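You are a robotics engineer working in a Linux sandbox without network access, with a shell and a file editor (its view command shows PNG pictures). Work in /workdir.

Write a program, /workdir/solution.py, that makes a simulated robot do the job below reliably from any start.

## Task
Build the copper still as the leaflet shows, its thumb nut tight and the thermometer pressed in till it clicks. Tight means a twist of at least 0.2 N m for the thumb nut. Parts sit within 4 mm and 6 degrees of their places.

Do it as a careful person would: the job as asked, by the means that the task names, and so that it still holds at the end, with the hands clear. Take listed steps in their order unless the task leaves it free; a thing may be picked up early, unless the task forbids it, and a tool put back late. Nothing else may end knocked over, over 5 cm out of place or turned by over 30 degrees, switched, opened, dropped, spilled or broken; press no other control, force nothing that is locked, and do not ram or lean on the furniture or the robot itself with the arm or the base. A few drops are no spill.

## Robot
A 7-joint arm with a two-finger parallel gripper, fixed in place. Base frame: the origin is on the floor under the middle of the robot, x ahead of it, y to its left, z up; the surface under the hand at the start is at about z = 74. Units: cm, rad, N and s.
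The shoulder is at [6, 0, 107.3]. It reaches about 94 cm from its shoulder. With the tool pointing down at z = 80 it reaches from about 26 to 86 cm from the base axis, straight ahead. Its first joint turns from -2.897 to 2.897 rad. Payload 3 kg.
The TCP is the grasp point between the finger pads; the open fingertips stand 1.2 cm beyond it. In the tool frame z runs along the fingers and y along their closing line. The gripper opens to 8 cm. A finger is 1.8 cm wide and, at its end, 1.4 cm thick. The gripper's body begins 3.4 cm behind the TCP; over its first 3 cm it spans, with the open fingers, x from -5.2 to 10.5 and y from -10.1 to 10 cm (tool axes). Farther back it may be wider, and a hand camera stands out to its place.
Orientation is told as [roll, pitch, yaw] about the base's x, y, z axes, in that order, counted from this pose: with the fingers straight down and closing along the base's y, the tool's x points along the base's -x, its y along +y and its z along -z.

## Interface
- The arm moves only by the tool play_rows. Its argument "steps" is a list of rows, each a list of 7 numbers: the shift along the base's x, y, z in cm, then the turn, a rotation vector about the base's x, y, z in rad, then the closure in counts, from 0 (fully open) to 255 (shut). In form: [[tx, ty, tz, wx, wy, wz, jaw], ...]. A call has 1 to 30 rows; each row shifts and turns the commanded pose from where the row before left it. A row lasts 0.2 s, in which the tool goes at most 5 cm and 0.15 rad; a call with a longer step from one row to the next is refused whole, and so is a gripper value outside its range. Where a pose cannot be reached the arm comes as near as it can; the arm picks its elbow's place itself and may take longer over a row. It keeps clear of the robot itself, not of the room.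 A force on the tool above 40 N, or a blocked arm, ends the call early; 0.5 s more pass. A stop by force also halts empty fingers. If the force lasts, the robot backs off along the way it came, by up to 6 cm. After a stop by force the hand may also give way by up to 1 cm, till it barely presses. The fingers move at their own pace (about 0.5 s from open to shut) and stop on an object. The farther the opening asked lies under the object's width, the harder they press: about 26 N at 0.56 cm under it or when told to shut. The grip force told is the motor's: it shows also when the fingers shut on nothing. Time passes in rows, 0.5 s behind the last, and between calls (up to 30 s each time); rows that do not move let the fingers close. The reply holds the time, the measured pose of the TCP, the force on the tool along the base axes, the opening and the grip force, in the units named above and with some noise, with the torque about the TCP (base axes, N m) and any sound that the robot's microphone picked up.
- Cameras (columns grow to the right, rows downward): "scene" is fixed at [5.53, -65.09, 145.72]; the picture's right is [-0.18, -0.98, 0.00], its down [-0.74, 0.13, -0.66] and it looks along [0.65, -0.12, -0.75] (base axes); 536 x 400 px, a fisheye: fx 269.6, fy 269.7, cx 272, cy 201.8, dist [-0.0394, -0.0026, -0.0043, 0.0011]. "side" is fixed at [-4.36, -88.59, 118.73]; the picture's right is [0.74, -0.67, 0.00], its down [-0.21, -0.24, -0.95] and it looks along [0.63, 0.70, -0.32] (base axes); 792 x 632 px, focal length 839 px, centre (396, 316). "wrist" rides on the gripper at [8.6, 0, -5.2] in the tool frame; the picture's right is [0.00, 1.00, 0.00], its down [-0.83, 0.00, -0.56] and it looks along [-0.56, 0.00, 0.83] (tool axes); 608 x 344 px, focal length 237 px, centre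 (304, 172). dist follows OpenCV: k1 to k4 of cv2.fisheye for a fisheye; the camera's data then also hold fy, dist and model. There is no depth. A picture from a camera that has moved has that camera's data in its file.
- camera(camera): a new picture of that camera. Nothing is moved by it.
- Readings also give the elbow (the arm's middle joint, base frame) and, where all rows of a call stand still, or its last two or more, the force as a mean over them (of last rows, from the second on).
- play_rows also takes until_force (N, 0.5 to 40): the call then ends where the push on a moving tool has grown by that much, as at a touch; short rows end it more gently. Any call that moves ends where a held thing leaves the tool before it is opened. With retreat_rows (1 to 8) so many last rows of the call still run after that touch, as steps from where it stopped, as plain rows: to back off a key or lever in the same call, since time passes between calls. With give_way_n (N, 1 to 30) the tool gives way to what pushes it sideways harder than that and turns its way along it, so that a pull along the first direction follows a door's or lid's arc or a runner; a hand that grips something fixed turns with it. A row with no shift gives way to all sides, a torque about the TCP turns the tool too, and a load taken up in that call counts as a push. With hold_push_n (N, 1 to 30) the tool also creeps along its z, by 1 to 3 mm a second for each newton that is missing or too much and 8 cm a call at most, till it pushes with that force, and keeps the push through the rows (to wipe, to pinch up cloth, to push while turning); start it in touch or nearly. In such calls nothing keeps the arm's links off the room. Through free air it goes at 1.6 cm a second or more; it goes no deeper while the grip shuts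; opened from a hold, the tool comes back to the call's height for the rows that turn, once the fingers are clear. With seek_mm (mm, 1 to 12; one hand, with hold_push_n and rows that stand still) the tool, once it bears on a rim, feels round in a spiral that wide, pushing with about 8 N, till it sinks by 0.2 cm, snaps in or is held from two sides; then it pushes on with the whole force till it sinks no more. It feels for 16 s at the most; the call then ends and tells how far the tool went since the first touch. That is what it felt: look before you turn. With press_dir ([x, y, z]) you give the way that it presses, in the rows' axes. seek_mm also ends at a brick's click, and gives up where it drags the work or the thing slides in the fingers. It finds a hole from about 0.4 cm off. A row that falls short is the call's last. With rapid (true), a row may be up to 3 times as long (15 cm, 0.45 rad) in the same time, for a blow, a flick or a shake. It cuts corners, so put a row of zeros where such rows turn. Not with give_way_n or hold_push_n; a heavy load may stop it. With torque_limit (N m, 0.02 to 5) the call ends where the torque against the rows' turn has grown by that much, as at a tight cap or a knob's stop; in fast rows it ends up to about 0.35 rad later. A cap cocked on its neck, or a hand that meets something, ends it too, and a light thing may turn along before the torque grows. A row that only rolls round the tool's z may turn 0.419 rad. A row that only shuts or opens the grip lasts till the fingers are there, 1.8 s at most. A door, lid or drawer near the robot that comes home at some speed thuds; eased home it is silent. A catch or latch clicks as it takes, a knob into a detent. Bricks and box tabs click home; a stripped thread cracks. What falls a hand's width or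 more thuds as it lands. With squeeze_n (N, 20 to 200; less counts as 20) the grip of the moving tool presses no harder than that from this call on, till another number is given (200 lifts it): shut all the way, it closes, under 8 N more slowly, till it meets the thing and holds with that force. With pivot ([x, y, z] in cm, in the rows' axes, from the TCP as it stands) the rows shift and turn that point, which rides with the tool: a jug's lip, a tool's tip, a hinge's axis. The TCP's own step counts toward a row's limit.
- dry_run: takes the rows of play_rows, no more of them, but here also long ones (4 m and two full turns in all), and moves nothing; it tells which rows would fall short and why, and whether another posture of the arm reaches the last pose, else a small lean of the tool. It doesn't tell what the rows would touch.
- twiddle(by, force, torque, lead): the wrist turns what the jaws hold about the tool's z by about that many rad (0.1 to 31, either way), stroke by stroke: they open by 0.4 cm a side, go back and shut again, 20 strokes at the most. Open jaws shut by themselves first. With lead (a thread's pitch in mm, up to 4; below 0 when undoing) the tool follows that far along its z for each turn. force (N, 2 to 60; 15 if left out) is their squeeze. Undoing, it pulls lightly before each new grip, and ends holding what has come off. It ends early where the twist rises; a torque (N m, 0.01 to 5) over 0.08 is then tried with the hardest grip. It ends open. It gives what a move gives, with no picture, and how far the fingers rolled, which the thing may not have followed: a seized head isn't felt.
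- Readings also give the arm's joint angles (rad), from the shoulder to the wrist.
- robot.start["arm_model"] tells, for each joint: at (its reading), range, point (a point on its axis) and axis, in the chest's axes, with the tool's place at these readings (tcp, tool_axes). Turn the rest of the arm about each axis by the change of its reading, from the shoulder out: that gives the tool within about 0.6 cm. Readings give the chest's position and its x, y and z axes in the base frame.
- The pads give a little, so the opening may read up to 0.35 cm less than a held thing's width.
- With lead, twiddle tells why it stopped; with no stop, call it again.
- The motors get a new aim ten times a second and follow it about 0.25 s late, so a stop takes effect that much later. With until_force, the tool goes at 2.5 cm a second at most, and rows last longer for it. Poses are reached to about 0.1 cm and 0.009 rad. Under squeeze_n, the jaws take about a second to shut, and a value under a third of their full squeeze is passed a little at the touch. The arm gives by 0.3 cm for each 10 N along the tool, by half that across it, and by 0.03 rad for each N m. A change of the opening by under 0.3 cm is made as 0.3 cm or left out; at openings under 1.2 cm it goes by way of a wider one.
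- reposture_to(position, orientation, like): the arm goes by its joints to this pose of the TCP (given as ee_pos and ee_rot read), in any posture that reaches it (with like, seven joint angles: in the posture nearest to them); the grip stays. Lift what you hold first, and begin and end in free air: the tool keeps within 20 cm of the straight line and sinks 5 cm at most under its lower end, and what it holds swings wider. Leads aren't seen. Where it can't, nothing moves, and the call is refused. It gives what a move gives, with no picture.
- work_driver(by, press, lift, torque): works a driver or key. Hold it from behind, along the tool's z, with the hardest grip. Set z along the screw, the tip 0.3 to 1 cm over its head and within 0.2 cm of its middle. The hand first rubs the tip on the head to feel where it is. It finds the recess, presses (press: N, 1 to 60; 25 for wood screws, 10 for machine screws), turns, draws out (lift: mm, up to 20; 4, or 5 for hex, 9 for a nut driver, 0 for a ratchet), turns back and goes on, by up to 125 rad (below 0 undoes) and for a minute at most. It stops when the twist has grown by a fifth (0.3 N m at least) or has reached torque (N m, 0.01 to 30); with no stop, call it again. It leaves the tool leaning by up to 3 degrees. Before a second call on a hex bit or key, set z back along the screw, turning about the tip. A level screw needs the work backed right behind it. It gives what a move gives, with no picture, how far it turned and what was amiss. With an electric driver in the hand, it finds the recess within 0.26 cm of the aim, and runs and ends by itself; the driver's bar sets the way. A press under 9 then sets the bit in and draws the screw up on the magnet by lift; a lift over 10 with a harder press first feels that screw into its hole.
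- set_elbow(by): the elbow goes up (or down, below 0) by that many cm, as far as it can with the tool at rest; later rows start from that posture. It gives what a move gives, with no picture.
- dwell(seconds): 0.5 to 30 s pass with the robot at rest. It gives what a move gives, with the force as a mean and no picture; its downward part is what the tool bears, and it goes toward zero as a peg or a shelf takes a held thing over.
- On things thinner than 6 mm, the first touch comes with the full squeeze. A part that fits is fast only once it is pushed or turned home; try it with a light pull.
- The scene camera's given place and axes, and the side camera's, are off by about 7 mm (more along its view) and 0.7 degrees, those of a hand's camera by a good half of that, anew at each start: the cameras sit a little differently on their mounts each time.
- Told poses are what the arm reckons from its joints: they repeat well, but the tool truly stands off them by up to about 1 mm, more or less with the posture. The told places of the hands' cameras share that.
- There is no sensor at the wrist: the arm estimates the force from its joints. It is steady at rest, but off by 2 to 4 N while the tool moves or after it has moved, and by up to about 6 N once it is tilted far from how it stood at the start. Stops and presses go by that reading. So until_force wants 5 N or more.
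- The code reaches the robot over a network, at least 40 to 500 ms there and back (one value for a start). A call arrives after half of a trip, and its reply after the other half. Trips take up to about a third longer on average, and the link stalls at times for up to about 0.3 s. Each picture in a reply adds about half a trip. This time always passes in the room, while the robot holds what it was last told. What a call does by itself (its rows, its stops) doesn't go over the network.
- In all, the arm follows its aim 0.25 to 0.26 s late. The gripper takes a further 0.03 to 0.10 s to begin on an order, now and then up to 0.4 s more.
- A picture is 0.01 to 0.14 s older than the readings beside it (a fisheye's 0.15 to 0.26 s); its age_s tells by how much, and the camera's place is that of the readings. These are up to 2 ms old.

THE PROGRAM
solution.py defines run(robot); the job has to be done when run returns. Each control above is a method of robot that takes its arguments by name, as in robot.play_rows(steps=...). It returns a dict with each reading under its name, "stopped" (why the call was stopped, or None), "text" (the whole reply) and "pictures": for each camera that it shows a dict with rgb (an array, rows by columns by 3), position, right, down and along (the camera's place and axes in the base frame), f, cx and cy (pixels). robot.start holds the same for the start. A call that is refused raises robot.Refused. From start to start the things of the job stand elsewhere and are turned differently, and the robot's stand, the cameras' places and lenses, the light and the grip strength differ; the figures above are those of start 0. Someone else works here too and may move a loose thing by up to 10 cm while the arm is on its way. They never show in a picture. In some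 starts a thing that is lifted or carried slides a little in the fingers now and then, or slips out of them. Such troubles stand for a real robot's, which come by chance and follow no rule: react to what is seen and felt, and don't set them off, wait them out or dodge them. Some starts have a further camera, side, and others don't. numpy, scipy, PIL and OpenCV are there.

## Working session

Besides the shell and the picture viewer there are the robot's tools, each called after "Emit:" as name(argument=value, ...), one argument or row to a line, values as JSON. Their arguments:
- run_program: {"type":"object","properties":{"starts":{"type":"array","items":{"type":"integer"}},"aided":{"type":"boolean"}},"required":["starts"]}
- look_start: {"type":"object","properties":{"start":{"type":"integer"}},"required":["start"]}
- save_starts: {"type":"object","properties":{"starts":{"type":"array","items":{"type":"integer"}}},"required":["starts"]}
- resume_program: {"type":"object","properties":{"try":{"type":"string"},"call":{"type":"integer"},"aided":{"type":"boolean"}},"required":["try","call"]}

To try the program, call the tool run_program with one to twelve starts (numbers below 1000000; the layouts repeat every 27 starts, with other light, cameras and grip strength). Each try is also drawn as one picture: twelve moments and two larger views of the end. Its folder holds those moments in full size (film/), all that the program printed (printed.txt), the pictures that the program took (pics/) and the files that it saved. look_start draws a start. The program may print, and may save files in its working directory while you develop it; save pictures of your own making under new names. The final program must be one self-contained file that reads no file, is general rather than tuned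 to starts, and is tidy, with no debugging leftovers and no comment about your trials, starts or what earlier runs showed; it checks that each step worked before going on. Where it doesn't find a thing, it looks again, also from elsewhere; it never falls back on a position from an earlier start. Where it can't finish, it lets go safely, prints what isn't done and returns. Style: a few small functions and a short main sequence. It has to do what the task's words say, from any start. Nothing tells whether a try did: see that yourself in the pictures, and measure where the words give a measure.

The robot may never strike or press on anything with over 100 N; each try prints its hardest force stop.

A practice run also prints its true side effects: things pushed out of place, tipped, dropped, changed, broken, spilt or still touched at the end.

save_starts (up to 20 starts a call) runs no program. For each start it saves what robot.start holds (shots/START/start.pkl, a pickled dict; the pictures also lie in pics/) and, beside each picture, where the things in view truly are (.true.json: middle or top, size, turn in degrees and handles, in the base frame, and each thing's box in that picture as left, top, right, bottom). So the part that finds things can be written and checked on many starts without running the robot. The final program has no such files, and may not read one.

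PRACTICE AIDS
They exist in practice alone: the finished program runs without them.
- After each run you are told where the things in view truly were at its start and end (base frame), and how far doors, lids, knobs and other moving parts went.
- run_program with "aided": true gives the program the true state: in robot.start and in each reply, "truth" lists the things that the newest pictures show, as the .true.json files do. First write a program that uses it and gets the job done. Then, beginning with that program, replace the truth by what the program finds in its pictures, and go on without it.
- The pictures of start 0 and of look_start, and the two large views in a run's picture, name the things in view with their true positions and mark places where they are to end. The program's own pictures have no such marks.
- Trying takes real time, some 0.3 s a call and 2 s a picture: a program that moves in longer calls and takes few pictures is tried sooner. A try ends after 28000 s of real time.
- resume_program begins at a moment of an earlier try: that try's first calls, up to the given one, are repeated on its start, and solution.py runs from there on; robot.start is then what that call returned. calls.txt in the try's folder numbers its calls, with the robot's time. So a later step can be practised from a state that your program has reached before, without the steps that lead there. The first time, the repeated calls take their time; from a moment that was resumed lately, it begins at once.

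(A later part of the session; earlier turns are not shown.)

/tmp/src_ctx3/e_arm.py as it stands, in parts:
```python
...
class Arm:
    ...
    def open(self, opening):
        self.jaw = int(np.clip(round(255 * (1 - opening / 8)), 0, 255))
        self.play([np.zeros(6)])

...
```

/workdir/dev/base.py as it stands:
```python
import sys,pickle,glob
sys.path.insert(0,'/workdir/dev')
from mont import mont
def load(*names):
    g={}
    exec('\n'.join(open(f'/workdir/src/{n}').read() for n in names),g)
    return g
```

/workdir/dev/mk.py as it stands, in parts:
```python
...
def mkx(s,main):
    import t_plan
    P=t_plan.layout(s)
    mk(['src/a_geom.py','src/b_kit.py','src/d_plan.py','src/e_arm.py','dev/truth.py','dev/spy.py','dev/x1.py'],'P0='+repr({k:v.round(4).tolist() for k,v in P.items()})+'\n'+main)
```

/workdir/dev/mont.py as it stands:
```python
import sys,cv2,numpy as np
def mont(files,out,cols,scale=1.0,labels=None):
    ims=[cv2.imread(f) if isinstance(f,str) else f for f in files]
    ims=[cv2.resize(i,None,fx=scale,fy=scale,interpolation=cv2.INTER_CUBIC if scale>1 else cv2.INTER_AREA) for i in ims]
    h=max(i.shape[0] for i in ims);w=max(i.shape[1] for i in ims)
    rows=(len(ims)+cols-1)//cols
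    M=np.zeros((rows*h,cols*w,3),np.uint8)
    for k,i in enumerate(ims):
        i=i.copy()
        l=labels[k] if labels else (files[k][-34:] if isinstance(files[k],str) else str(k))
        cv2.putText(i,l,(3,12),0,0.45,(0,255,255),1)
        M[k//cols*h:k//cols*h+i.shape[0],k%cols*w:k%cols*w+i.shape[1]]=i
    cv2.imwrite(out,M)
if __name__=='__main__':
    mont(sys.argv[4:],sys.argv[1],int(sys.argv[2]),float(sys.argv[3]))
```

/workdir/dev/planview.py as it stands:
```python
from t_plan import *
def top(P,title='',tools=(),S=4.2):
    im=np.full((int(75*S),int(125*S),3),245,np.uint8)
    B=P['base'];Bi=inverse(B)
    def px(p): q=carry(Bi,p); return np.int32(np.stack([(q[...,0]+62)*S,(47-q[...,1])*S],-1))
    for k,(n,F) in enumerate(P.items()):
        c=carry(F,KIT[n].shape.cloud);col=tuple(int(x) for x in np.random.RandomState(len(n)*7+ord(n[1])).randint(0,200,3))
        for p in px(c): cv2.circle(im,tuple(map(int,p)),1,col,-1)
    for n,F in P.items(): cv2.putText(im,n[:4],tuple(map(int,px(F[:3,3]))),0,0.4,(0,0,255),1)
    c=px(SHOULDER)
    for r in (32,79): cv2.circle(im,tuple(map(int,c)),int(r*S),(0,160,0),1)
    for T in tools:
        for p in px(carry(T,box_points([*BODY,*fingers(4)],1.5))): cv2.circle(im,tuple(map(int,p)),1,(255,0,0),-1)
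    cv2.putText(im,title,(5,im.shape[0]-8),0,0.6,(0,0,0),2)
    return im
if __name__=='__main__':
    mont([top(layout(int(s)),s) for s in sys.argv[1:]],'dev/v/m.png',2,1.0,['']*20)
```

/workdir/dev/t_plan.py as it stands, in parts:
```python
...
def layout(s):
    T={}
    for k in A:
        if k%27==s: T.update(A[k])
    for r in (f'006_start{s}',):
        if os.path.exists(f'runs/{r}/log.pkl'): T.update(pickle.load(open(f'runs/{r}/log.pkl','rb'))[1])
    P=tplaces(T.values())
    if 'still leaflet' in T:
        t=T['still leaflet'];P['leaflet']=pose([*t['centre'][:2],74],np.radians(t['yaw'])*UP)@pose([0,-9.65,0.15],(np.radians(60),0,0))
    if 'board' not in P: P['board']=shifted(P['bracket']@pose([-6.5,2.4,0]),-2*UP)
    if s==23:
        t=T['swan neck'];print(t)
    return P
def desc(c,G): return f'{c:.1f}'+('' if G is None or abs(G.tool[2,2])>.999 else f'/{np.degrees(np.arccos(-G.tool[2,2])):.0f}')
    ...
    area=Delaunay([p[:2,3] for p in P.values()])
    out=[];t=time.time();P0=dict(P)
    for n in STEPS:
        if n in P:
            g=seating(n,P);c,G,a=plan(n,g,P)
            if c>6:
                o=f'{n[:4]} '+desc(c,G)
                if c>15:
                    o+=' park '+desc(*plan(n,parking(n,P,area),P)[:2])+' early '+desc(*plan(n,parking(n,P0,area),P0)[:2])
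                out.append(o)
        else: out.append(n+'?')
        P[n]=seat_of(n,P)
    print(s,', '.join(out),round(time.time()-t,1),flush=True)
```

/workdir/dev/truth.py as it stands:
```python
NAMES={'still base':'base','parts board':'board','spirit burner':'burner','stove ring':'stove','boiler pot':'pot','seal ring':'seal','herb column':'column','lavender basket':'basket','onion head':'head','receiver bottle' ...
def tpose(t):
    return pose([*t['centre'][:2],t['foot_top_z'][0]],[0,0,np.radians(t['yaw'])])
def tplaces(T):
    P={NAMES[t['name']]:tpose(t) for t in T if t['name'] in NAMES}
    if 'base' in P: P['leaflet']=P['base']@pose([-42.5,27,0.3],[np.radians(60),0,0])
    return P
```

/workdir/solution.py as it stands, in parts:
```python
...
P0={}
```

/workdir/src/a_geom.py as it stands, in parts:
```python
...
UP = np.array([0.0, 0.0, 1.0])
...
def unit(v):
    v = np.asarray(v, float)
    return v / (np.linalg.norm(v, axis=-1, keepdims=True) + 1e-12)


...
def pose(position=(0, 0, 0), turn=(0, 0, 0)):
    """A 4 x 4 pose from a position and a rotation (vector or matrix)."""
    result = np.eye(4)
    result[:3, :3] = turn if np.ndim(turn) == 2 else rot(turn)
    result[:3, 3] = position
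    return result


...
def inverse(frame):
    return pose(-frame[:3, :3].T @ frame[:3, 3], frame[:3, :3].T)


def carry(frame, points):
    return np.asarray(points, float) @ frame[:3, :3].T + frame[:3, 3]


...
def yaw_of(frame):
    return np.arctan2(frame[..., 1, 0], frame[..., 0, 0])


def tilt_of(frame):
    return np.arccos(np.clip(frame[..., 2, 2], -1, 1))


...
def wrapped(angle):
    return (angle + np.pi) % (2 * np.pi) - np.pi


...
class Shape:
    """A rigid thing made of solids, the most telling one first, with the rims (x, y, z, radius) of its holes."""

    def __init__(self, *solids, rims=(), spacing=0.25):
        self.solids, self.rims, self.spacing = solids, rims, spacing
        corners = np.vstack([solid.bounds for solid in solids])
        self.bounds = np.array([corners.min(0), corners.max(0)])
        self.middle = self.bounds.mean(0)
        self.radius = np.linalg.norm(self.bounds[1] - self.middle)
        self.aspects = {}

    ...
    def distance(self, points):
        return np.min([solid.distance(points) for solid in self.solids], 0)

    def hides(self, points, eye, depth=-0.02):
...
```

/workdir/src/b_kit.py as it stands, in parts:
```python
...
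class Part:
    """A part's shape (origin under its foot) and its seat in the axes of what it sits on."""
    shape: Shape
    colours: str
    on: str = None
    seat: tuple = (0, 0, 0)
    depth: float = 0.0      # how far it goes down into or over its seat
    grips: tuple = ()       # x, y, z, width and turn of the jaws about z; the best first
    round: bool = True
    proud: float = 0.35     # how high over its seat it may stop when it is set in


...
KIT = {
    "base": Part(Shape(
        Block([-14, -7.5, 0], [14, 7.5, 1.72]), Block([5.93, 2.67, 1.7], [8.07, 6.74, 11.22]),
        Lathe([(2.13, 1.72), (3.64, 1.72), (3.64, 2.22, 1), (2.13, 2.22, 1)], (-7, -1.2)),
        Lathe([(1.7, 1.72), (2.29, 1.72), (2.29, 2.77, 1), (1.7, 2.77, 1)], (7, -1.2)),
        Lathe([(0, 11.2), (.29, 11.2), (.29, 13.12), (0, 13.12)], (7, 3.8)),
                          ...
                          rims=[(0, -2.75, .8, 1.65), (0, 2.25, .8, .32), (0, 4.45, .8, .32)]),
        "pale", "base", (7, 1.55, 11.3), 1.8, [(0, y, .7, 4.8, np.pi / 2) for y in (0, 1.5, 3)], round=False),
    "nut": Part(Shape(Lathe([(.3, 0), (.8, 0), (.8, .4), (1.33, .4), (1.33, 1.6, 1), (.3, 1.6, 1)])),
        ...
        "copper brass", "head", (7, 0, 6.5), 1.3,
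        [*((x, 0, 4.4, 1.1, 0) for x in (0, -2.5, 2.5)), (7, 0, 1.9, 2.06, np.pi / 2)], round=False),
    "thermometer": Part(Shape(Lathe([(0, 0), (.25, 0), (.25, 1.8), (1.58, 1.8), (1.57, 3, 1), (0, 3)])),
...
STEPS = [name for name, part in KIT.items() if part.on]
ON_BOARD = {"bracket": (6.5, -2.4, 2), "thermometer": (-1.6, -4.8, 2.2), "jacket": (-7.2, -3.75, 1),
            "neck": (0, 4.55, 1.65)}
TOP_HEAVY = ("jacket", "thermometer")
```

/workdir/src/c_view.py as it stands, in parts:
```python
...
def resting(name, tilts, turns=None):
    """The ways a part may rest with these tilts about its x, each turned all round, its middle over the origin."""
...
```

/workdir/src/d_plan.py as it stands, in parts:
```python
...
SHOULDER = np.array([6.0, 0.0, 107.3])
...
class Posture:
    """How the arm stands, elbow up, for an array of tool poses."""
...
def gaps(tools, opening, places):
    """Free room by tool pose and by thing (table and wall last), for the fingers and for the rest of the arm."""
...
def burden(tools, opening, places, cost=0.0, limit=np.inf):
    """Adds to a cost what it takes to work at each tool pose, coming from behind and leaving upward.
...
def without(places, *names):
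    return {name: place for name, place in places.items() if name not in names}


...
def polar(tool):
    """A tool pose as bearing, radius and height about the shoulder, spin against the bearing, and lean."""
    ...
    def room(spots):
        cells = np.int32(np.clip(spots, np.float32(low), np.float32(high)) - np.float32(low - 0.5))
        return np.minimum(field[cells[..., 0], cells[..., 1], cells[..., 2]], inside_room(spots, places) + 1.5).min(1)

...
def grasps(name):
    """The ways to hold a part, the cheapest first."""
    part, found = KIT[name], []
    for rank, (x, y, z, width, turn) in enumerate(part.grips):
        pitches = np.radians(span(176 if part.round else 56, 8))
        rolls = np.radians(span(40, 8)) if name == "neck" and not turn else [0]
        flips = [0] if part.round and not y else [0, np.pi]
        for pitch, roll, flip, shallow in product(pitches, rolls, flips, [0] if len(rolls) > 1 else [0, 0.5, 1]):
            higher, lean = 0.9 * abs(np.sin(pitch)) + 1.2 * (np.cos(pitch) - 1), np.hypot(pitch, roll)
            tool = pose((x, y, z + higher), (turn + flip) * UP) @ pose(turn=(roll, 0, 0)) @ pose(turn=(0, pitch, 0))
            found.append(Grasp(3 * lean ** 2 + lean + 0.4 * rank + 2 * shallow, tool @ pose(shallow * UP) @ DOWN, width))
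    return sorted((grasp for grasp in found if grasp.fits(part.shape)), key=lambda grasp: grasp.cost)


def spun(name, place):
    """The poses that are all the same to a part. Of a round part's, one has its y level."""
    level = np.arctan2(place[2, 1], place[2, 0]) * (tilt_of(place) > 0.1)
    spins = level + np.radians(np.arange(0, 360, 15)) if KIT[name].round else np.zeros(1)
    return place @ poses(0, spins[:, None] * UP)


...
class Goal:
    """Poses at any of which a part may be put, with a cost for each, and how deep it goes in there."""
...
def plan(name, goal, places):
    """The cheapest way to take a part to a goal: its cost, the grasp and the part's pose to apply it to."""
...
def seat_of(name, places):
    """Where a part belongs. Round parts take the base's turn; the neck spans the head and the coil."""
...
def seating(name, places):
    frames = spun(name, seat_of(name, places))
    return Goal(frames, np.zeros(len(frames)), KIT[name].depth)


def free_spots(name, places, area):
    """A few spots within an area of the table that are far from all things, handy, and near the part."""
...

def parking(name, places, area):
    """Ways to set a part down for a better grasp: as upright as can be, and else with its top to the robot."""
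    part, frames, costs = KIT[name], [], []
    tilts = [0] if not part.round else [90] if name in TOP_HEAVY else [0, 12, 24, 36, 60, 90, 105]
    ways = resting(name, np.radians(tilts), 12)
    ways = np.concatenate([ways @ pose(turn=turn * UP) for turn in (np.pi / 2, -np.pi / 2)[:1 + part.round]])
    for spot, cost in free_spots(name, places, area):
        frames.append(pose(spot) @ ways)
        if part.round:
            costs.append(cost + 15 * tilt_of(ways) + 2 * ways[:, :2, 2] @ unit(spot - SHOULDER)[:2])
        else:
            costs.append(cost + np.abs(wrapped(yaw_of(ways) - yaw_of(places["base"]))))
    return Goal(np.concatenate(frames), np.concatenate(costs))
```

View /workdir/dev/v/m.png

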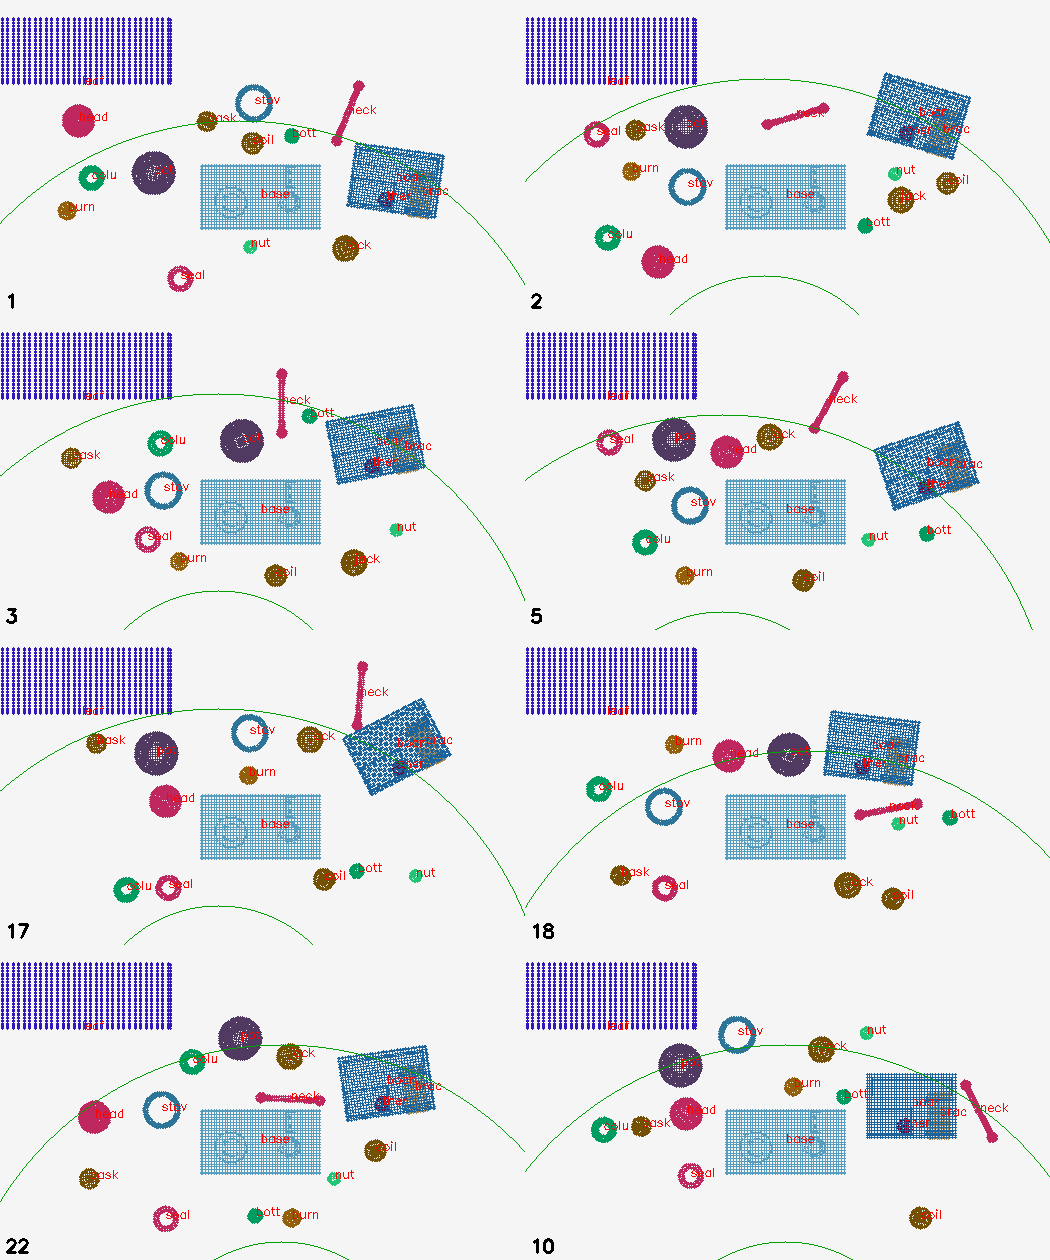

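```bash
cd /workdir && python - <<'EOF'
s=open('src/b_kit.py').read()
s=s.replace("# x, y, z, width and turn of the jaws about z; the best first","# x, y, z, width, turn of the jaws about z, and a cost")
import re
s=s.replace("[(0, y, .7, 4.8, np.pi / 2) for y in (0, 1.5, 3)], round=False)","\n        [*((0, y, .7, 4.8, np.pi / 2, abs(y) / 4) for y in (-3, -1.5, 0, 1.5, 3)), (0, -4.77, .7, 1.25, 0, 8)], False)")
s=s.replace("1.8, \n","1.8,\n")
s=s.replace("[*((x, 0, 4.4, 1.1, 0) for x in (0, -2.5, 2.5)), (7, 0, 1.9, 2.06, np.pi / 2)], round=False)","[*((x, 0, 4.4, 1.1, 0, x * x / 8) for x in (-3.3, 0, 2.5, 5)), (7, 0, 1.9, 2.06, np.pi / 2, 9),\n         *((-7, 0, 5, 1.56, turn, 6) for turn in (-0.5, 0, 0.5))], False)")
s=re.sub(r"\[\((0, [\d.]+, [\d.]+, [\d.]+), 0\)\]",r"[(\1, 0, 0)]",s)
s=re.sub(r"\[\((0, [\d.]+, [\d.]+, [\d.]+), 0\), \((0, [\d.]+, [\d.]+, [\d.]+), 0\)\]",r"[(\1, 0, 0), (\2, 0, 1)]",s)
open('src/b_kit.py','w').write(s)
s=open('src/d_plan.py').read()
s=s.replace("for rank, (x, y, z, width, turn) in enumerate(part.grips):","for x, y, z, width, turn, cost in part.grips:").replace("3 * lean ** 2 + lean + 0.4 * rank + 2 * shallow","cost + 3 * lean ** 2 + lean + 2 * shallow")
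s=s.replace('name == "neck" and not turn else','name == "neck" and z == 4.4 else').replace("70.8","71.1")
open('src/d_plan.py','w').write(s)
EOF
grep -n "^        \"" src/b_kit.py | cut -c1-140
cat > dev/t_block.py <<'EOF'
from t_plan import *
for s,n,early in [a.split(':') for a in sys.argv[1:]]:
    P=layout(int(s))
    if early=='0':
        for m in STEPS[:STEPS.index(n)]: P[m]=seat_of(m,P)
    O=without(P,n);R=[]
    for g in grasps(n):
        T=spun(n,P[n])@g.tool;ok=Posture(T).reachable
        if not ok.any(): continue
        T=T[ok]
        r=np.min([gaps(pose(u*UP)@T@pose(-b*UP),g.opening,O)-[.03,.3] for u,b in ((0,0),(0,4),(4,0),(0,8),(9,0))],0)
        for t,x in zip(T,r):
            k=np.unravel_index(x.argmin(),x.shape);R.append((x.min(),([*O,'room'][k[0]],'FB'[k[1]]),round(g.cost,1),g.tool[:3,3],polar(t)[[1,3,4,5]]))
    R.sort(key=lambda r:-r[0]);print(s,n,len(R))
    for r in R[:3]: print('  %.2f'%r[0],*r[1:])
EOF
export OMP_NUM_THREADS=1 OPENBLAS_NUM_THREADS=1; (timeout 550 python dev/t_plan.py 1 2 3 5 17 18 22 10 0 7 20 > /tmp/a.txt 2>&1 &  timeout 550 python dev/t_block.py 2:nut:0 2:bracket:0 5:bracket:0 17:bracket:0 18:bracket:0 17:neck:1 22:neck:0 22:neck:1 > /tmp/b.txt 2>&1; wait); cat /tmp/a.txt /tmp/b.txt
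```

```text
40:        "dark", round=False),
44:        "brass", "base", (-7, -1.2, 1.8), 0.5, [(0, 0, 2.05, 3.95, 0, 0)]),
48:        "dark", "base", (-7, -1.2, 1.8), 3.5, [(0, 3.8, 4.6, .85, 0, 0)]),
52:        "copper", "stove", (0, 0, 4.4), 0.6, [(0, 0, 7.5, 5.7, 0, 0)]),
54:        "pale", "pot", (0, 0, 6.7), 0.8, [(0, 2.3, 1.75, 1.05, 0, 0)], proud=0.45),
58:        "copper", "seal", (0, 0, .2), 1.2, [(0, 0, 5.6, 5.55, 0, 0), (0, 0, 3.5, 5.2, 0, 1)], proud=0.6),
62:        "purple pale", "column", (0, 0, 1.6), 4.4, [(0, 0, 6, 1.35, 0, 0), (0, 0, 2.4, 4.35, 0, 1)]),
66:        "copper", "column", (0, 0, 4.8), 3.0, [(0, 0, 7.2, 2.15, 0, 0)]),
69:        "amber", "base", (7, -1.2, 1.8), 1.1, [(0, 0, 7.5, 1.8, 0, 0), (0, 0, 4.2, 3.15, 0, 1)]),
72:        "pale", "base", (7, 1.55, 11.3), 1.8,
75:        "brass", "base", (7, 3.8, 12.1), 1.1, [(0, 0, 1.55, 2.65, 0, 0)], proud=0.85),
79:        "copper", "bracket", (0, -2.75, -1.4), 2.2, [(0, 0, 11.4, 5.85, 0, 0), (0, 0, 8, 5.55, 0, 1)]),
84:        "copper brass", "jacket", (0, 0, 2.7), 9.1, [(0, 0, 12.3, 2.15, 0, 0), (0, 0, 5, 4.4, 0, 1)]),
89:        "copper brass", "head", (7, 0, 6.5), 1.3,
93:        "pale", "neck", (-7, 0, 4.2), 1.2, [(0, 0, 2.9, 3.15, 0, 0)], proud=1.1),
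{'burner': 131, 'stove': 74, 'pot': 51, 'seal': 44, 'column': 194, 'basket': 190, 'head': 71, 'bottle': 195, 'bracket': 320, 'nut': 104, 'jacket': 90, 'coil': 125, 'neck': 1043, 'thermometer': 104} 1.7316865921020508
1 brac 8.1/8 6.2
2 brac 14.8/8, nut inf park inf early inf 5.2
3 brac 14.0/8 5.0
5 brac inf park inf early inf, neck inf park inf early 14.3/18 7.2
17 brac inf park inf early inf, neck 12.8/16 3.9
18 burn 6.1/24, brac inf park inf early inf 8.7
22 brac 8.1/8, neck 10.2/24 10.7
10 brac 6.8/16, nut 10.2/40 5.3
0 brac 13.6/8, neck 7.2/18 6.2
7 brac 8.3/8 4.5
20 brac 13.1/8 5.2
2 nut 657
  -0.30 ('jacket', 'B') 0.0 [0.   0.   1.55] [64.14  2.25  0.    0.  ]
  -0.30 ('jacket', 'B') 0.0 [0.   0.   1.55] [64.14  2.51  0.    0.  ]
  -0.30 ('jacket', 'B') 0.0 [0.   0.   1.55] [64.14  2.78  0.    0.  ]
2 bracket 92
  0.32 ('coil', 'B') 0.6 [0.   1.5  0.81] [79.8   0.29 -0.   -0.14]
  0.32 ('coil', 'B') 1.6 [-0.    1.43  1.31] [79.73  0.29 -0.   -0.14]
  0.27 ('board', 'F') 2.3 [-0.    2.86  1.38] [81.11  0.28 -0.   -0.28]
5 bracket 0
17 bracket 0
18 bracket 119
  0.98 ('thermometer', 'F') 1.0 [0.  0.  1.2] [79.23  0.16  0.    0.  ]
  0.98 ('thermometer', 'F') 1.0 [0.  0.  1.2] [79.23  3.3   0.    0.  ]
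  0.87 ('thermometer', 'B') 1.2 [-0.   -0.07  1.31] [79.16  3.3   0.    0.14]
17 neck 119
  1.82 ('jacket', 'B') 8.2 [-7.12  0.07  6.1 ] [81.68 -0.17  0.   -0.14]
  1.51 ('board', 'F') 7.2 [-7.06  0.03  5.61] [81.75 -0.17  0.   -0.14]
  1.35 ('jacket', 'B') 7.2 [-7.06  0.03  5.61] [81.75  2.97  0.    0.14]
22 neck 749
  2.39 ('board', 'B') 10.2 [-7.56 -0.31  6.06] [66.42 -0.98 -0.    0.7 ]
  2.39 ('board', 'B') 10.2 [-7.64  0.    6.06] [66.12 -1.48 -0.    0.7 ]
  2.28 ('bracket', 'B') 9.5 [-7.53  0.    6.14] [66.11 -1.48 -0.    0.56]
22 neck 749
  2.15 ('coil', 'B') 7.9 [-7.2   0.    5.72] [66.08 -1.48 -0.    0.42]
  2.15 ('coil', 'B') 8.9 [-7.41  0.    6.18] [66.1  -1.48 -0.    0.42]
  2.09 ('base', 'B') 8.5 [-7.28  0.    6.16] [66.09  1.66 -0.   -0.28]
```

```bash
cd /workdir && python - <<'EOF'
s=open('src/a_geom.py').read()
s=s.replace('''        return np.min([solid.distance(points) for solid in self.solids], 0)
''','''        distance = np.min([solid.distance(points) for solid in self.solids], 0)
        for x, y, _, radius in self.rims[:1]:
            distance = np.maximum(distance, radius - np.hypot(points[..., 0] - x, points[..., 1] - y))
        return distance
''').replace('''with the rims (x, y, z, radius) of its holes."""''','''with the rims (x, y, z, radius) of its holes.
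    Only the first hole is wide enough to count as room."""''')
open('src/a_geom.py','w').write(s)
EOF
cat > /tmp/d.py <<'EOF'
import sys;sys.path.insert(0,'/workdir/dev')
from t_plan import *
print(len(grasps('bracket')))
P=layout(18);n='bracket'
for m in STEPS[:STEPS.index(n)]: P[m]=seat_of(m,P)
O=without(P,n)
for g in grasps(n)[:8]:
    print(g.cost,burden(spun(n,P[n])@g.tool,g.opening,O),burden(seating(n,P).frames@g.tool,g.opening,O))
print(P['bracket'],P['board'],list(free_spots(n,P,Delaunay([p[:2,3] for p in P.values()]))))
EOF
export OMP_NUM_THREADS=1 OPENBLAS_NUM_THREADS=1; python /tmp/d.py; python dev/t_plan.py 5 17 18; python dev/t_block.py 5:bracket:0 17:bracket:0
```

```text
372
0.0 [inf] [inf]
0.0 [inf] [inf]
0.1981128847585944 [4.37] [inf]
0.1981128847585944 [inf] [inf]
0.1981128847585944 [inf] [inf]
0.1981128847585944 [3.71] [inf]
0.375 [2.66] [inf]
0.375 [3.53] [inf]
[[ -0.12   0.99   0.    82.2 ]
 [ -0.99  -0.12  -0.   -21.7 ]
 [ -0.     0.     1.    76.  ]
 [  0.     0.     0.     1.  ]] [[ -0.12   0.99   0.    85.37]
 [ -0.99  -0.12   0.   -15.54]
 [  0.     0.     1.    74.  ]
 [  0.     0.     0.     1.  ]] [(array([ 59.5, -17.9,  74. ]), np.float64(5.201800411361293)), (array([83.5,  6.1, 74. ]), np.float64(9.430280034415993)), (array([79.5, 28.1, 74. ]), np.float64(9.84868322463513))]
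{'burner': 131, 'stove': 74, 'pot': 51, 'seal': 44, 'column': 194, 'basket': 190, 'head': 71, 'bottle': 195, 'bracket': 372, 'nut': 104, 'jacket': 90, 'coil': 125, 'neck': 1043, 'thermometer': 104} 1.7305634021759033
5 brac inf park inf early inf, neck inf park inf early 14.3/18 8.1
17 brac inf park inf early inf, neck 12.8/16 4.5
18 burn 6.1/24, brac 11.6 6.2
5 bracket 12
  -0.16 ('thermometer', 'B') 9.9 [-0.2  -4.77  1.42] [83.85  2.63 -0.    0.42]
  -0.30 ('thermometer', 'B') 9.5 [ 0.   -4.77  0.99] [84.03 -0.51 -0.   -0.56]
  -0.30 ('thermometer', 'B') 9.5 [ 0.   -4.77  0.99] [84.03  2.63  0.    0.56]
17 bracket 12
  -0.17 ('thermometer', 'B') 9.9 [-0.2  -4.77  1.42] [83.71  2.7  -0.    0.42]
  -0.30 ('thermometer', 'B') 9.5 [ 0.   -4.77  0.99] [83.89 -0.44 -0.   -0.56]
  -0.30 ('thermometer', 'B') 9.5 [ 0.   -4.77  0.99] [83.89  2.7  -0.    0.56]
```

```bash
cd /workdir && cat > /tmp/d.py <<'EOF'
import sys;sys.path.insert(0,'/workdir/dev')
from t_plan import *
for s in (18,0,1):
  P=layout(s);n='bracket'
  for m in STEPS[:STEPS.index(n)]: P[m]=seat_of(m,P)
  O=without(P,n);print(s,P['base'][:3,3])
  k=0
  for g in grasps(n)[:90]:
    T=seating(n,P).frames@g.tool
    if not Posture(T).reachable[0] or g.tool[1,3]<1 or g.tool[2,3]>1: continue
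    r=np.min([gaps(pose(u*UP)@T@pose(-b*UP),g.opening,O) for u,b in ((0,0),(0,4),(4,0),(0,8),(9,0))],0)[0]
    print('  %.1f'%g.cost,g.tool[:3,3],polar(T[0])[[1,3,4,5]],burden(T,g.opening,O),{o:x for o,x in zip([*O,'room'],r) if x.min()<1.5})
    k+=1
    if k>7: break
EOF
export OMP_NUM_THREADS=1 OPENBLAS_NUM_THREADS=1; python /tmp/d.py
```

```text
18 [66.5  5.  74. ]
  0.4 [0.  1.5 0.7] [63.58  0.03  0.    0.  ] [inf] {'column': array([4.  , 1.15]), 'head': array([4. , 0.3])}
  0.4 [0.  1.5 0.7] [63.58  3.17  0.    0.  ] [inf] {'column': array([4.  , 1.15]), 'head': array([4. , 0.3])}
  0.6 [0.   1.5  0.81] [63.58  0.03  0.   -0.14] [inf] {'column': array([4., 1.]), 'head': array([4.  , 0.14])}
  0.6 [0.   1.5  0.81] [63.58  3.17  0.   -0.14] [7.4] {'head': array([4.  , 0.75])}
  0.6 [0.   1.5  0.81] [63.58  0.03 -0.    0.14] [6.39] {'head': array([4.  , 0.75])}
  0.6 [0.   1.5  0.81] [63.58  3.17 -0.    0.14] [inf] {'column': array([4., 1.]), 'head': array([4.  , 0.14])}
  0.8 [0.  3.  0.7] [65.08  0.03  0.    0.  ] [5.09] {'head': array([4.  , 0.97])}
  0.8 [0.  3.  0.7] [65.08  3.17  0.    0.  ] [6.09] {'head': array([4.  , 0.97])}
0 [ 56.5 -10.   74. ]
  0.4 [0.  1.5 0.7] [56.18  0.31  0.    0.  ] [inf] {'column': array([4.  , 1.15]), 'head': array([4. , 0.3])}
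  0.6 [0.   1.5  0.81] [56.18  0.31  0.   -0.14] [inf] {'column': array([4., 1.]), 'head': array([4.  , 0.14])}
  0.6 [0.   1.5  0.81] [56.18  0.31 -0.    0.14] [6.4] {'head': array([4.  , 0.75])}
  0.8 [0.  3.  0.7] [57.62  0.3   0.    0.  ] [5.09] {'head': array([4.  , 0.97])}
  0.9 [0.  1.5 0.9] [56.18  0.31  0.   -0.28] [inf] {'seal': array([4.  , 1.27]), 'column': array([4., 1.]), 'head': array([4.  , 0.14])}
  0.9 [0.  1.5 0.9] [56.18  3.45  0.   -0.28] [4.47] {'head': array([4.  , 1.24])}
  0.9 [0.  1.5 0.9] [56.18  0.31 -0.    0.28] [3.34] {'head': array([4.  , 1.24])}
  0.9 [0.   3.   0.81] [57.62  0.3   0.   -0.14] [9.84] {'column': array([4.  , 1.34]), 'head': array([4.  , 0.39])}
1 [66.5 -5.  74. ]
  0.4 [0.  1.5 0.7] [64.67  0.19  0.    0.  ] [inf] {'column': array([4.  , 1.15]), 'head': array([4. , 0.3])}
  0.4 [0.  1.5 0.7] [64.67  3.33  0.    0.  ] [inf] {'column': array([4.  , 1.15]), 'head': array([4. , 0.3])}
  0.6 [0.   1.5  0.81] [64.67  0.19  0.   -0.14] [inf] {'column': array([4., 1.]), 'head': array([4.  , 0.14])}
  0.6 [0.   1.5  0.81] [64.67  3.33  0.   -0.14] [7.49] {'head': array([4.  , 0.75])}
  0.6 [0.   1.5  0.81] [64.67  0.19 -0.    0.14] [6.4] {'head': array([4.  , 0.75])}
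  0.6 [0.   1.5  0.81] [64.67  3.33 -0.    0.14] [inf] {'column': array([4., 1.]), 'head': array([4.  , 0.14])}
  0.8 [0.  3.  0.7] [66.15  0.18  0.    0.  ] [5.09] {'head': array([4.  , 0.97])}
  0.8 [0.  3.  0.7] [66.15  3.32  0.    0.  ] [6.19] {'head': array([4.  , 0.97])}
```

```bash
cd /workdir && python - <<'EOF'
s=open('src/b_kit.py').read()
s=s.replace("[*((0, y, .7, 4.8, np.pi / 2, abs(y) / 4) for y in (-3, -1.5, 0, 1.5, 3)), (0, -4.77, .7, 1.25, 0, 8)], False)",
 "[*((0, y, .85, 4.8, np.pi / 2, abs(y) / 4) for y in (-2.4, 0, 2.4, 4)), (0, -4.77, .85, 1.25, 0, 8)], False)")
s=s.replace("proud=1.1)","proud=0.85)")
s=s.replace('''ON_BOARD = {"bracket": (6.5, -2.4, 2), "thermometer": (-1.6, -4.8, 2.2), "jacket": (-7.2, -3.75, 1),
            "neck": (0, 4.55, 1.65)}
TOP_HEAVY = ("jacket", "thermometer")''','''ON_BOARD = {"bracket": (6.5, -2.4, 2), "thermometer": (-1.6, -4.8, 2.2), "jacket": (-7.2, -3.75, 1.1),
            "neck": (0, 4.55, 1.65)}
TOP_HEAVY = {"jacket": 89, "thermometer": 53}     # the tilts (degrees) at which these come to rest on the table''')
open('src/b_kit.py','w').write(s)
s=open('src/d_plan.py').read()
s=s[:s.index('def parking(')]+'''def parking(name, places, area):
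    """Ways to set a part down for a better grasp: as upright as can be, and else with its top to the robot."""
    part, frames, costs = KIT[name], [], []
    tilts = [TOP_HEAVY[name]] if name in TOP_HEAVY else [0, 12, 24, 36, 60, 90, 105] if part.round else [0]
    ways = resting(name, np.radians(tilts), 12)
    ways = np.concatenate([ways @ pose(turn=turn * UP) for turn in (np.pi / 2, -np.pi / 2)[:1 + part.round]])
    for spot, cost in free_spots(name, places, area):
        frames.append(pose(spot) @ ways)
        if part.round:
            costs.append(cost + 15 * tilt_of(ways) + 2 * ways[:, :2, 2] @ unit(spot - SHOULDER)[:2])
        else:
            costs.append(cost + np.abs(wrapped(yaw_of(ways) - yaw_of(places["base"]))))
    if name == "jacket" and "board" in places:
        frames.append(spun(name, places["board"] @ pose(ON_BOARD[name])))
        costs.append(np.zeros(len(frames[-1])))
    return Goal(np.concatenate(frames), np.concatenate(costs), part.depth * (name == "jacket"))


def way_on(name, places, area):
    """The next goal for a part: its seat, else a spot where it can be taken anew; None if it is hemmed in."""
    seat = seating(name, places)
    if plan(name, seat, places)[1]:
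        return seat
    spot = parking(name, places, area)
    if plan(name, seat, {**places, name: seat.frames[0]})[1] and plan(name, spot, places)[1]:
        return spot
    return None


def walled_off(name, places):
    """Whether the still, once it is built up to this part's step, would bar the way to the part."""
    built = without(places, *STEPS)
    for step in STEPS[:STEPS.index(name)]:
        built[step] = seat_of(step, built)
    stay = Goal(spun(name, places[name]), np.zeros(1))
    return plan(name, stay, {**built, name: places[name]})[0] > plan(name, stay, without(places, *without(
        dict.fromkeys(STEPS), name)))[0] + 25


def next_move(name, places, area):
    """Which part to move where, so as to get on with this one: one that would be walled off later, the part
    itself, or a neighbour that is in its way."""
    later = [other for other in STEPS[STEPS.index(name) + 1:] if other in places]
    for other in later:
        if walled_off(other, places) and plan(other, parking(other, places, area), places)[1]:
            return other, parking(other, places, area)
    goal = way_on(name, places, area)
    if goal:
        return name, goal
    ends = np.array([places[name][:3, 3], seat_of(name, places)[:3, 3]])
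    for other in sorted(later, key=lambda other: np.linalg.norm(places[other][:3, 3] - ends, axis=1).min()):
        if way_on(name, without(places, other), area) and plan(other, parking(other, places, area), places)[1]:
            return other, parking(other, places, area)
    return None, None
'''
s=s.replace('''    stay = Goal(spun(name, places[name]), np.zeros(1))
    return plan(name, stay, {**built, name: places[name]})[0] > plan(name, stay, without(places, *without(
        dict.fromkeys(STEPS), name)))[0] + 25
''','''    stay, alone = Goal(spun(name, places[name]), np.zeros(1)), {**without(places, *STEPS), name: places[name]}
    return plan(name, stay, {**built, **alone})[0] > plan(name, stay, alone)[0] + 12
''')
open('src/d_plan.py','w').write(s)
s=open('dev/t_plan.py').read()
s=s[:s.index("    out=[];t=time.time();P0")]+'''    out=[];t=time.time()
    for n in STEPS:
        for k in range(4):
            if n not in P: out.append(n+'?');break
            m,g=next_move(n,P,area)
            if m is None: out.append(n+' STUCK');break
            c,G,a=plan(m,g,P);b=g.frames[burden(g.frames@G.tool,G.opening,without(P,m),g.costs).argmin()]
            home=g.costs.max()==0
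            if c>9 or not home: out.append(f'{m[:4]} '+('' if home else f'PARK({n[:4]}) {carry(inverse(P["base"]),b[:3,3]).round()} ')+desc(c,G)+f' {G.tool[:2,3].round()}')
            P[m]=b
            if home: break
        P[n]=seat_of(n,P)
    print(s,', '.join(out),round(time.time()-t,1),flush=True)
'''
s=s.replace("        t=T['swan neck'];print(t)","        t=T['swan neck'];P['neck']=pose([*t['centre'][:2],74],np.radians(t['yaw'])*UP)@resting('neck',[np.radians(93)])[0]")
open('dev/t_plan.py','w').write(s)
EOF
export OMP_NUM_THREADS=1 OPENBLAS_NUM_THREADS=1; (timeout 550 python dev/t_plan.py 0 1 2 3 4 5 6 7 8 9 10 11 13 > /tmp/a.txt 2>&1 &  timeout 550 python dev/t_plan.py 14 15 17 18 19 20 21 22 23 25 26 > /tmp/b.txt 2>&1; wait); cat /tmp/a.txt /tmp/b.txt
```

```text
{'burner': 131, 'stove': 74, 'pot': 51, 'seal': 44, 'column': 194, 'basket': 190, 'head': 71, 'bottle': 195, 'bracket': 275, 'nut': 104, 'jacket': 90, 'coil': 125, 'neck': 1043, 'thermometer': 104} 1.806288242340088
0  68.5
1  57.9
2 brac 23.6/8 [-0. -5.], jack PARK(nut) [24. 18.  1.] 0.0 [0. 0.] 35.8
3 brac 11.3 [ 0. -5.] 37.4
4  36.2
5 neck PARK(burn) [10. 20.  0.] 14.3/18 [2. 0.], neck PARK(burn) [10. 20.  0.] 12.6/8 [2. 0.], ther PARK(brac) [-32.  -7.   0.] 19.9/32 [0. 0.], brac PARK(brac) [-28.   6.   0.] 19.4/24 [-0. -5.] 131.1
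6  42.3
7  27.6
8  30.1
9  25.6
10 nut 10.2/40 [0. 0.] 31.3
{'burner': 131, 'stove': 74, 'pot': 51, 'seal': 44, 'column': 194, 'basket': 190, 'head': 71, 'bottle': 195, 'bracket': 275, 'nut': 104, 'jacket': 90, 'coil': 125, 'neck': 1043, 'thermometer': 104} 1.8092269897460938
14  75.9
15  30.7
17 ther PARK(brac) [-33.  -6.   0.] 19.9/32 [0. 0.], brac PARK(brac) [-27.   5.   0.] 19.0/24 [-0. -5.], neck 12.8/16 [-7. -0.] 66.8
18 brac 11.3 [ 0. -5.] 43.8
19  30.3
20  27.2
21  37.8
22 neck 10.2/24 [-7.  0.] 165.6
23 neck STUCK 44.0
```

```bash
cd /workdir && python - <<'EOF'
s=open('src/b_kit.py').read()
s=s.replace("for y in (-2.4, 0, 2.4, 4)), (0, -4.77, .85, 1.25, 0, 8)]","for y in (-2.4, 0, 1.4, 2.6, 4)), (0, -4.77, .85, 1.25, 0, 12)]")
open('src/b_kit.py','w').write(s)
s=open('src/d_plan.py').read()
a=s.index('def walled_off(');b=s.index('def next_move(')
s=s[:a]+'''def handy(name, places):
    """Whether a part can be taken without much ado."""
    starts, others = spun(name, places[name]), without(places, name)
    return any(burden(starts @ grasp.tool, grasp.opening, others, grasp.cost, 13).min() < 13 for grasp in grasps(name))


'''+s[b:]
s=s.replace('''    for other in later:
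        if walled_off(other, places) and plan(other, parking(other, places, area), places)[1]:
            return other, parking(other, places, area)
''','''    built = without(places, name, *later)
    for other in later:
        now = {**built, other: places[other]}
        if not handy(other, {**now, name: seat_of(name, places)}) and handy(other, now):
            if plan(other, parking(other, places, area), places)[1]:
                return other, parking(other, places, area)
''').replace("one that would be walled off later","one that it would wall off")
open('src/d_plan.py','w').write(s)
EOF
export OMP_NUM_THREADS=1 OPENBLAS_NUM_THREADS=1; (timeout 550 python dev/t_plan.py 0 1 2 3 5 17 18 22 14 > /tmp/a.txt 2>&1 &  timeout 550 python dev/t_block.py 23:neck:0 > /tmp/b.txt 2>&1; python - <<'EOF' >> /tmp/b.txt
import sys;sys.path.insert(0,'/workdir/dev')
from planview import *
G=[g for g in grasps('neck') if g.width==2.06];print(len(G),sorted({round(np.degrees(np.arccos(-g.tool[2,2]))) for g in G}))
mont([top(layout(23),'23')],'dev/v/m.png',1,1.5,[''])
EOF
wait); cat /tmp/a.txt /tmp/b.txt
```

```text
{'burner': 131, 'stove': 74, 'pot': 51, 'seal': 44, 'column': 194, 'basket': 190, 'head': 71, 'bottle': 195, 'bracket': 333, 'nut': 104, 'jacket': 90, 'coil': 125, 'neck': 1043, 'thermometer': 104} 1.7394752502441406
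0  16.1
1  16.8
2 brac 27.6/8 [-0. -5.], jack PARK(nut) [24. 18.  1.] 0.0 [0. 0.] 14.6
3 brac 15.3 [ 0. -5.] 13.0
5 ther PARK(brac) [-32.  -7.   0.] 19.9/32 [0. 0.], brac PARK(brac) [-28.   6.   0.] 23.4/24 [-0. -5.], neck PARK(jack) [-30.   8.   0.] 9.8/18 [2. 0.] 28.1
17 ther PARK(brac) [-33.  -6.   0.] 19.9/32 [0. 0.], brac PARK(brac) [-27.   5.   0.] 23.0/24 [-0. -5.], neck 12.8/16 [-7. -0.] 33.5
18 brac 15.3 [ 0. -5.] 18.2
22 neck 10.2/24 [-7.  0.] 49.9
14  17.1
23 neck 85
  -2.29 ('coil', 'B') 13.8 [7.   0.41 2.4 ] [67.32  1.15 -0.    0.65]
  -2.46 ('coil', 'B') 12.8 [7.   0.   2.12] [67.2   1.15 -0.    0.65]
  -5.70 ('room', 'B') 5.4 [5.   0.   4.51] [70.01 -0.37 -0.93 -0.1 ]
8 [56]
```

```bash
cd /workdir && python - <<'EOF'
import sys;sys.path.insert(0,'/workdir/dev')
from base import *
import cv2,numpy as np
print(glob.glob('shots/23/pics/*'),glob.glob('runs/006_start23/pics/*')[:6])
L=pickle.load(open('runs/006_start23/log.pkl','rb'))[0]
ims=[]
for l in L:
    T=l['truth'];t=T.get('swan neck') or T.get('neck') if isinstance(T,dict) else None
    if t: ims.append(np.ascontiguousarray(l['cam']['rgb'][::-1,::-1,::-1]))
print(len(L),len(ims))
mont((ims or [np.ascontiguousarray(l['cam']['rgb'][::-1,::-1,::-1]) for l in L])[:4],'dev/v/m2.png',2,1.0)
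EOF
```

```text
['shots/23/pics/000_wrist.true.json', 'shots/23/pics/000_scene.png', 'shots/23/pics/000_side.true.json', 'shots/23/pics/000_wrist.json', 'shots/23/pics/000_scene.json', 'shots/23/pics/000_scene.true.json', 'shots/23/pics/000_wrist.png', 'shots/23/pics/000_side.json', 'shots/23/pics/000_side.png'] ['runs/006_start23/pics/024_wrist.json', 'runs/006_start23/pics/040_wrist.png', 'runs/006_start23/pics/049_wrist.json', 'runs/006_start23/pics/005_wrist.json', 'runs/006_start23/pics/000_scene.png', 'runs/006_start23/pics/044_wrist.json']Traceback (most recent call last):
  File "<stdin>", line 8, in <module>
KeyError: 'truth'
```

```bash
cd /workdir && python - <<'EOF'
import sys;sys.path.insert(0,'/workdir/dev')
from base import *
import cv2,numpy as np,json
a=cv2.imread('dev/v/m.png');s=cv2.imread('shots/23/pics/000_side.png')
t=[x for x in (lambda j:j if isinstance(j,list) else j.get('things',j))(json.load(open('shots/23/pics/000_side.true.json'))) if 'neck' in x['name']][0];print(t)
l,tp,r,b=t['box'] if 'box' in t else [v for k,v in t.items() if 'box' in k][0]
c=cv2.resize(s[max(0,int(tp)-60):int(b)+60,max(0,int(l)-80):int(r)+80],None,fx=2.5,fy=2.5,interpolation=cv2.INTER_CUBIC)
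mont([a,c],'dev/v/m2.png',2,0.8,['',''])
EOF
```

```text
{'name': 'swan neck', 'centre': [77.1, -20.0, 75.0], 'size': [16.1, 2.1, 5.4], 'yaw': 142.0, 'tilt': 93, 'foot_top_z': [73.7, 76.2], 'box': [591, 373, 734, 416]}
```

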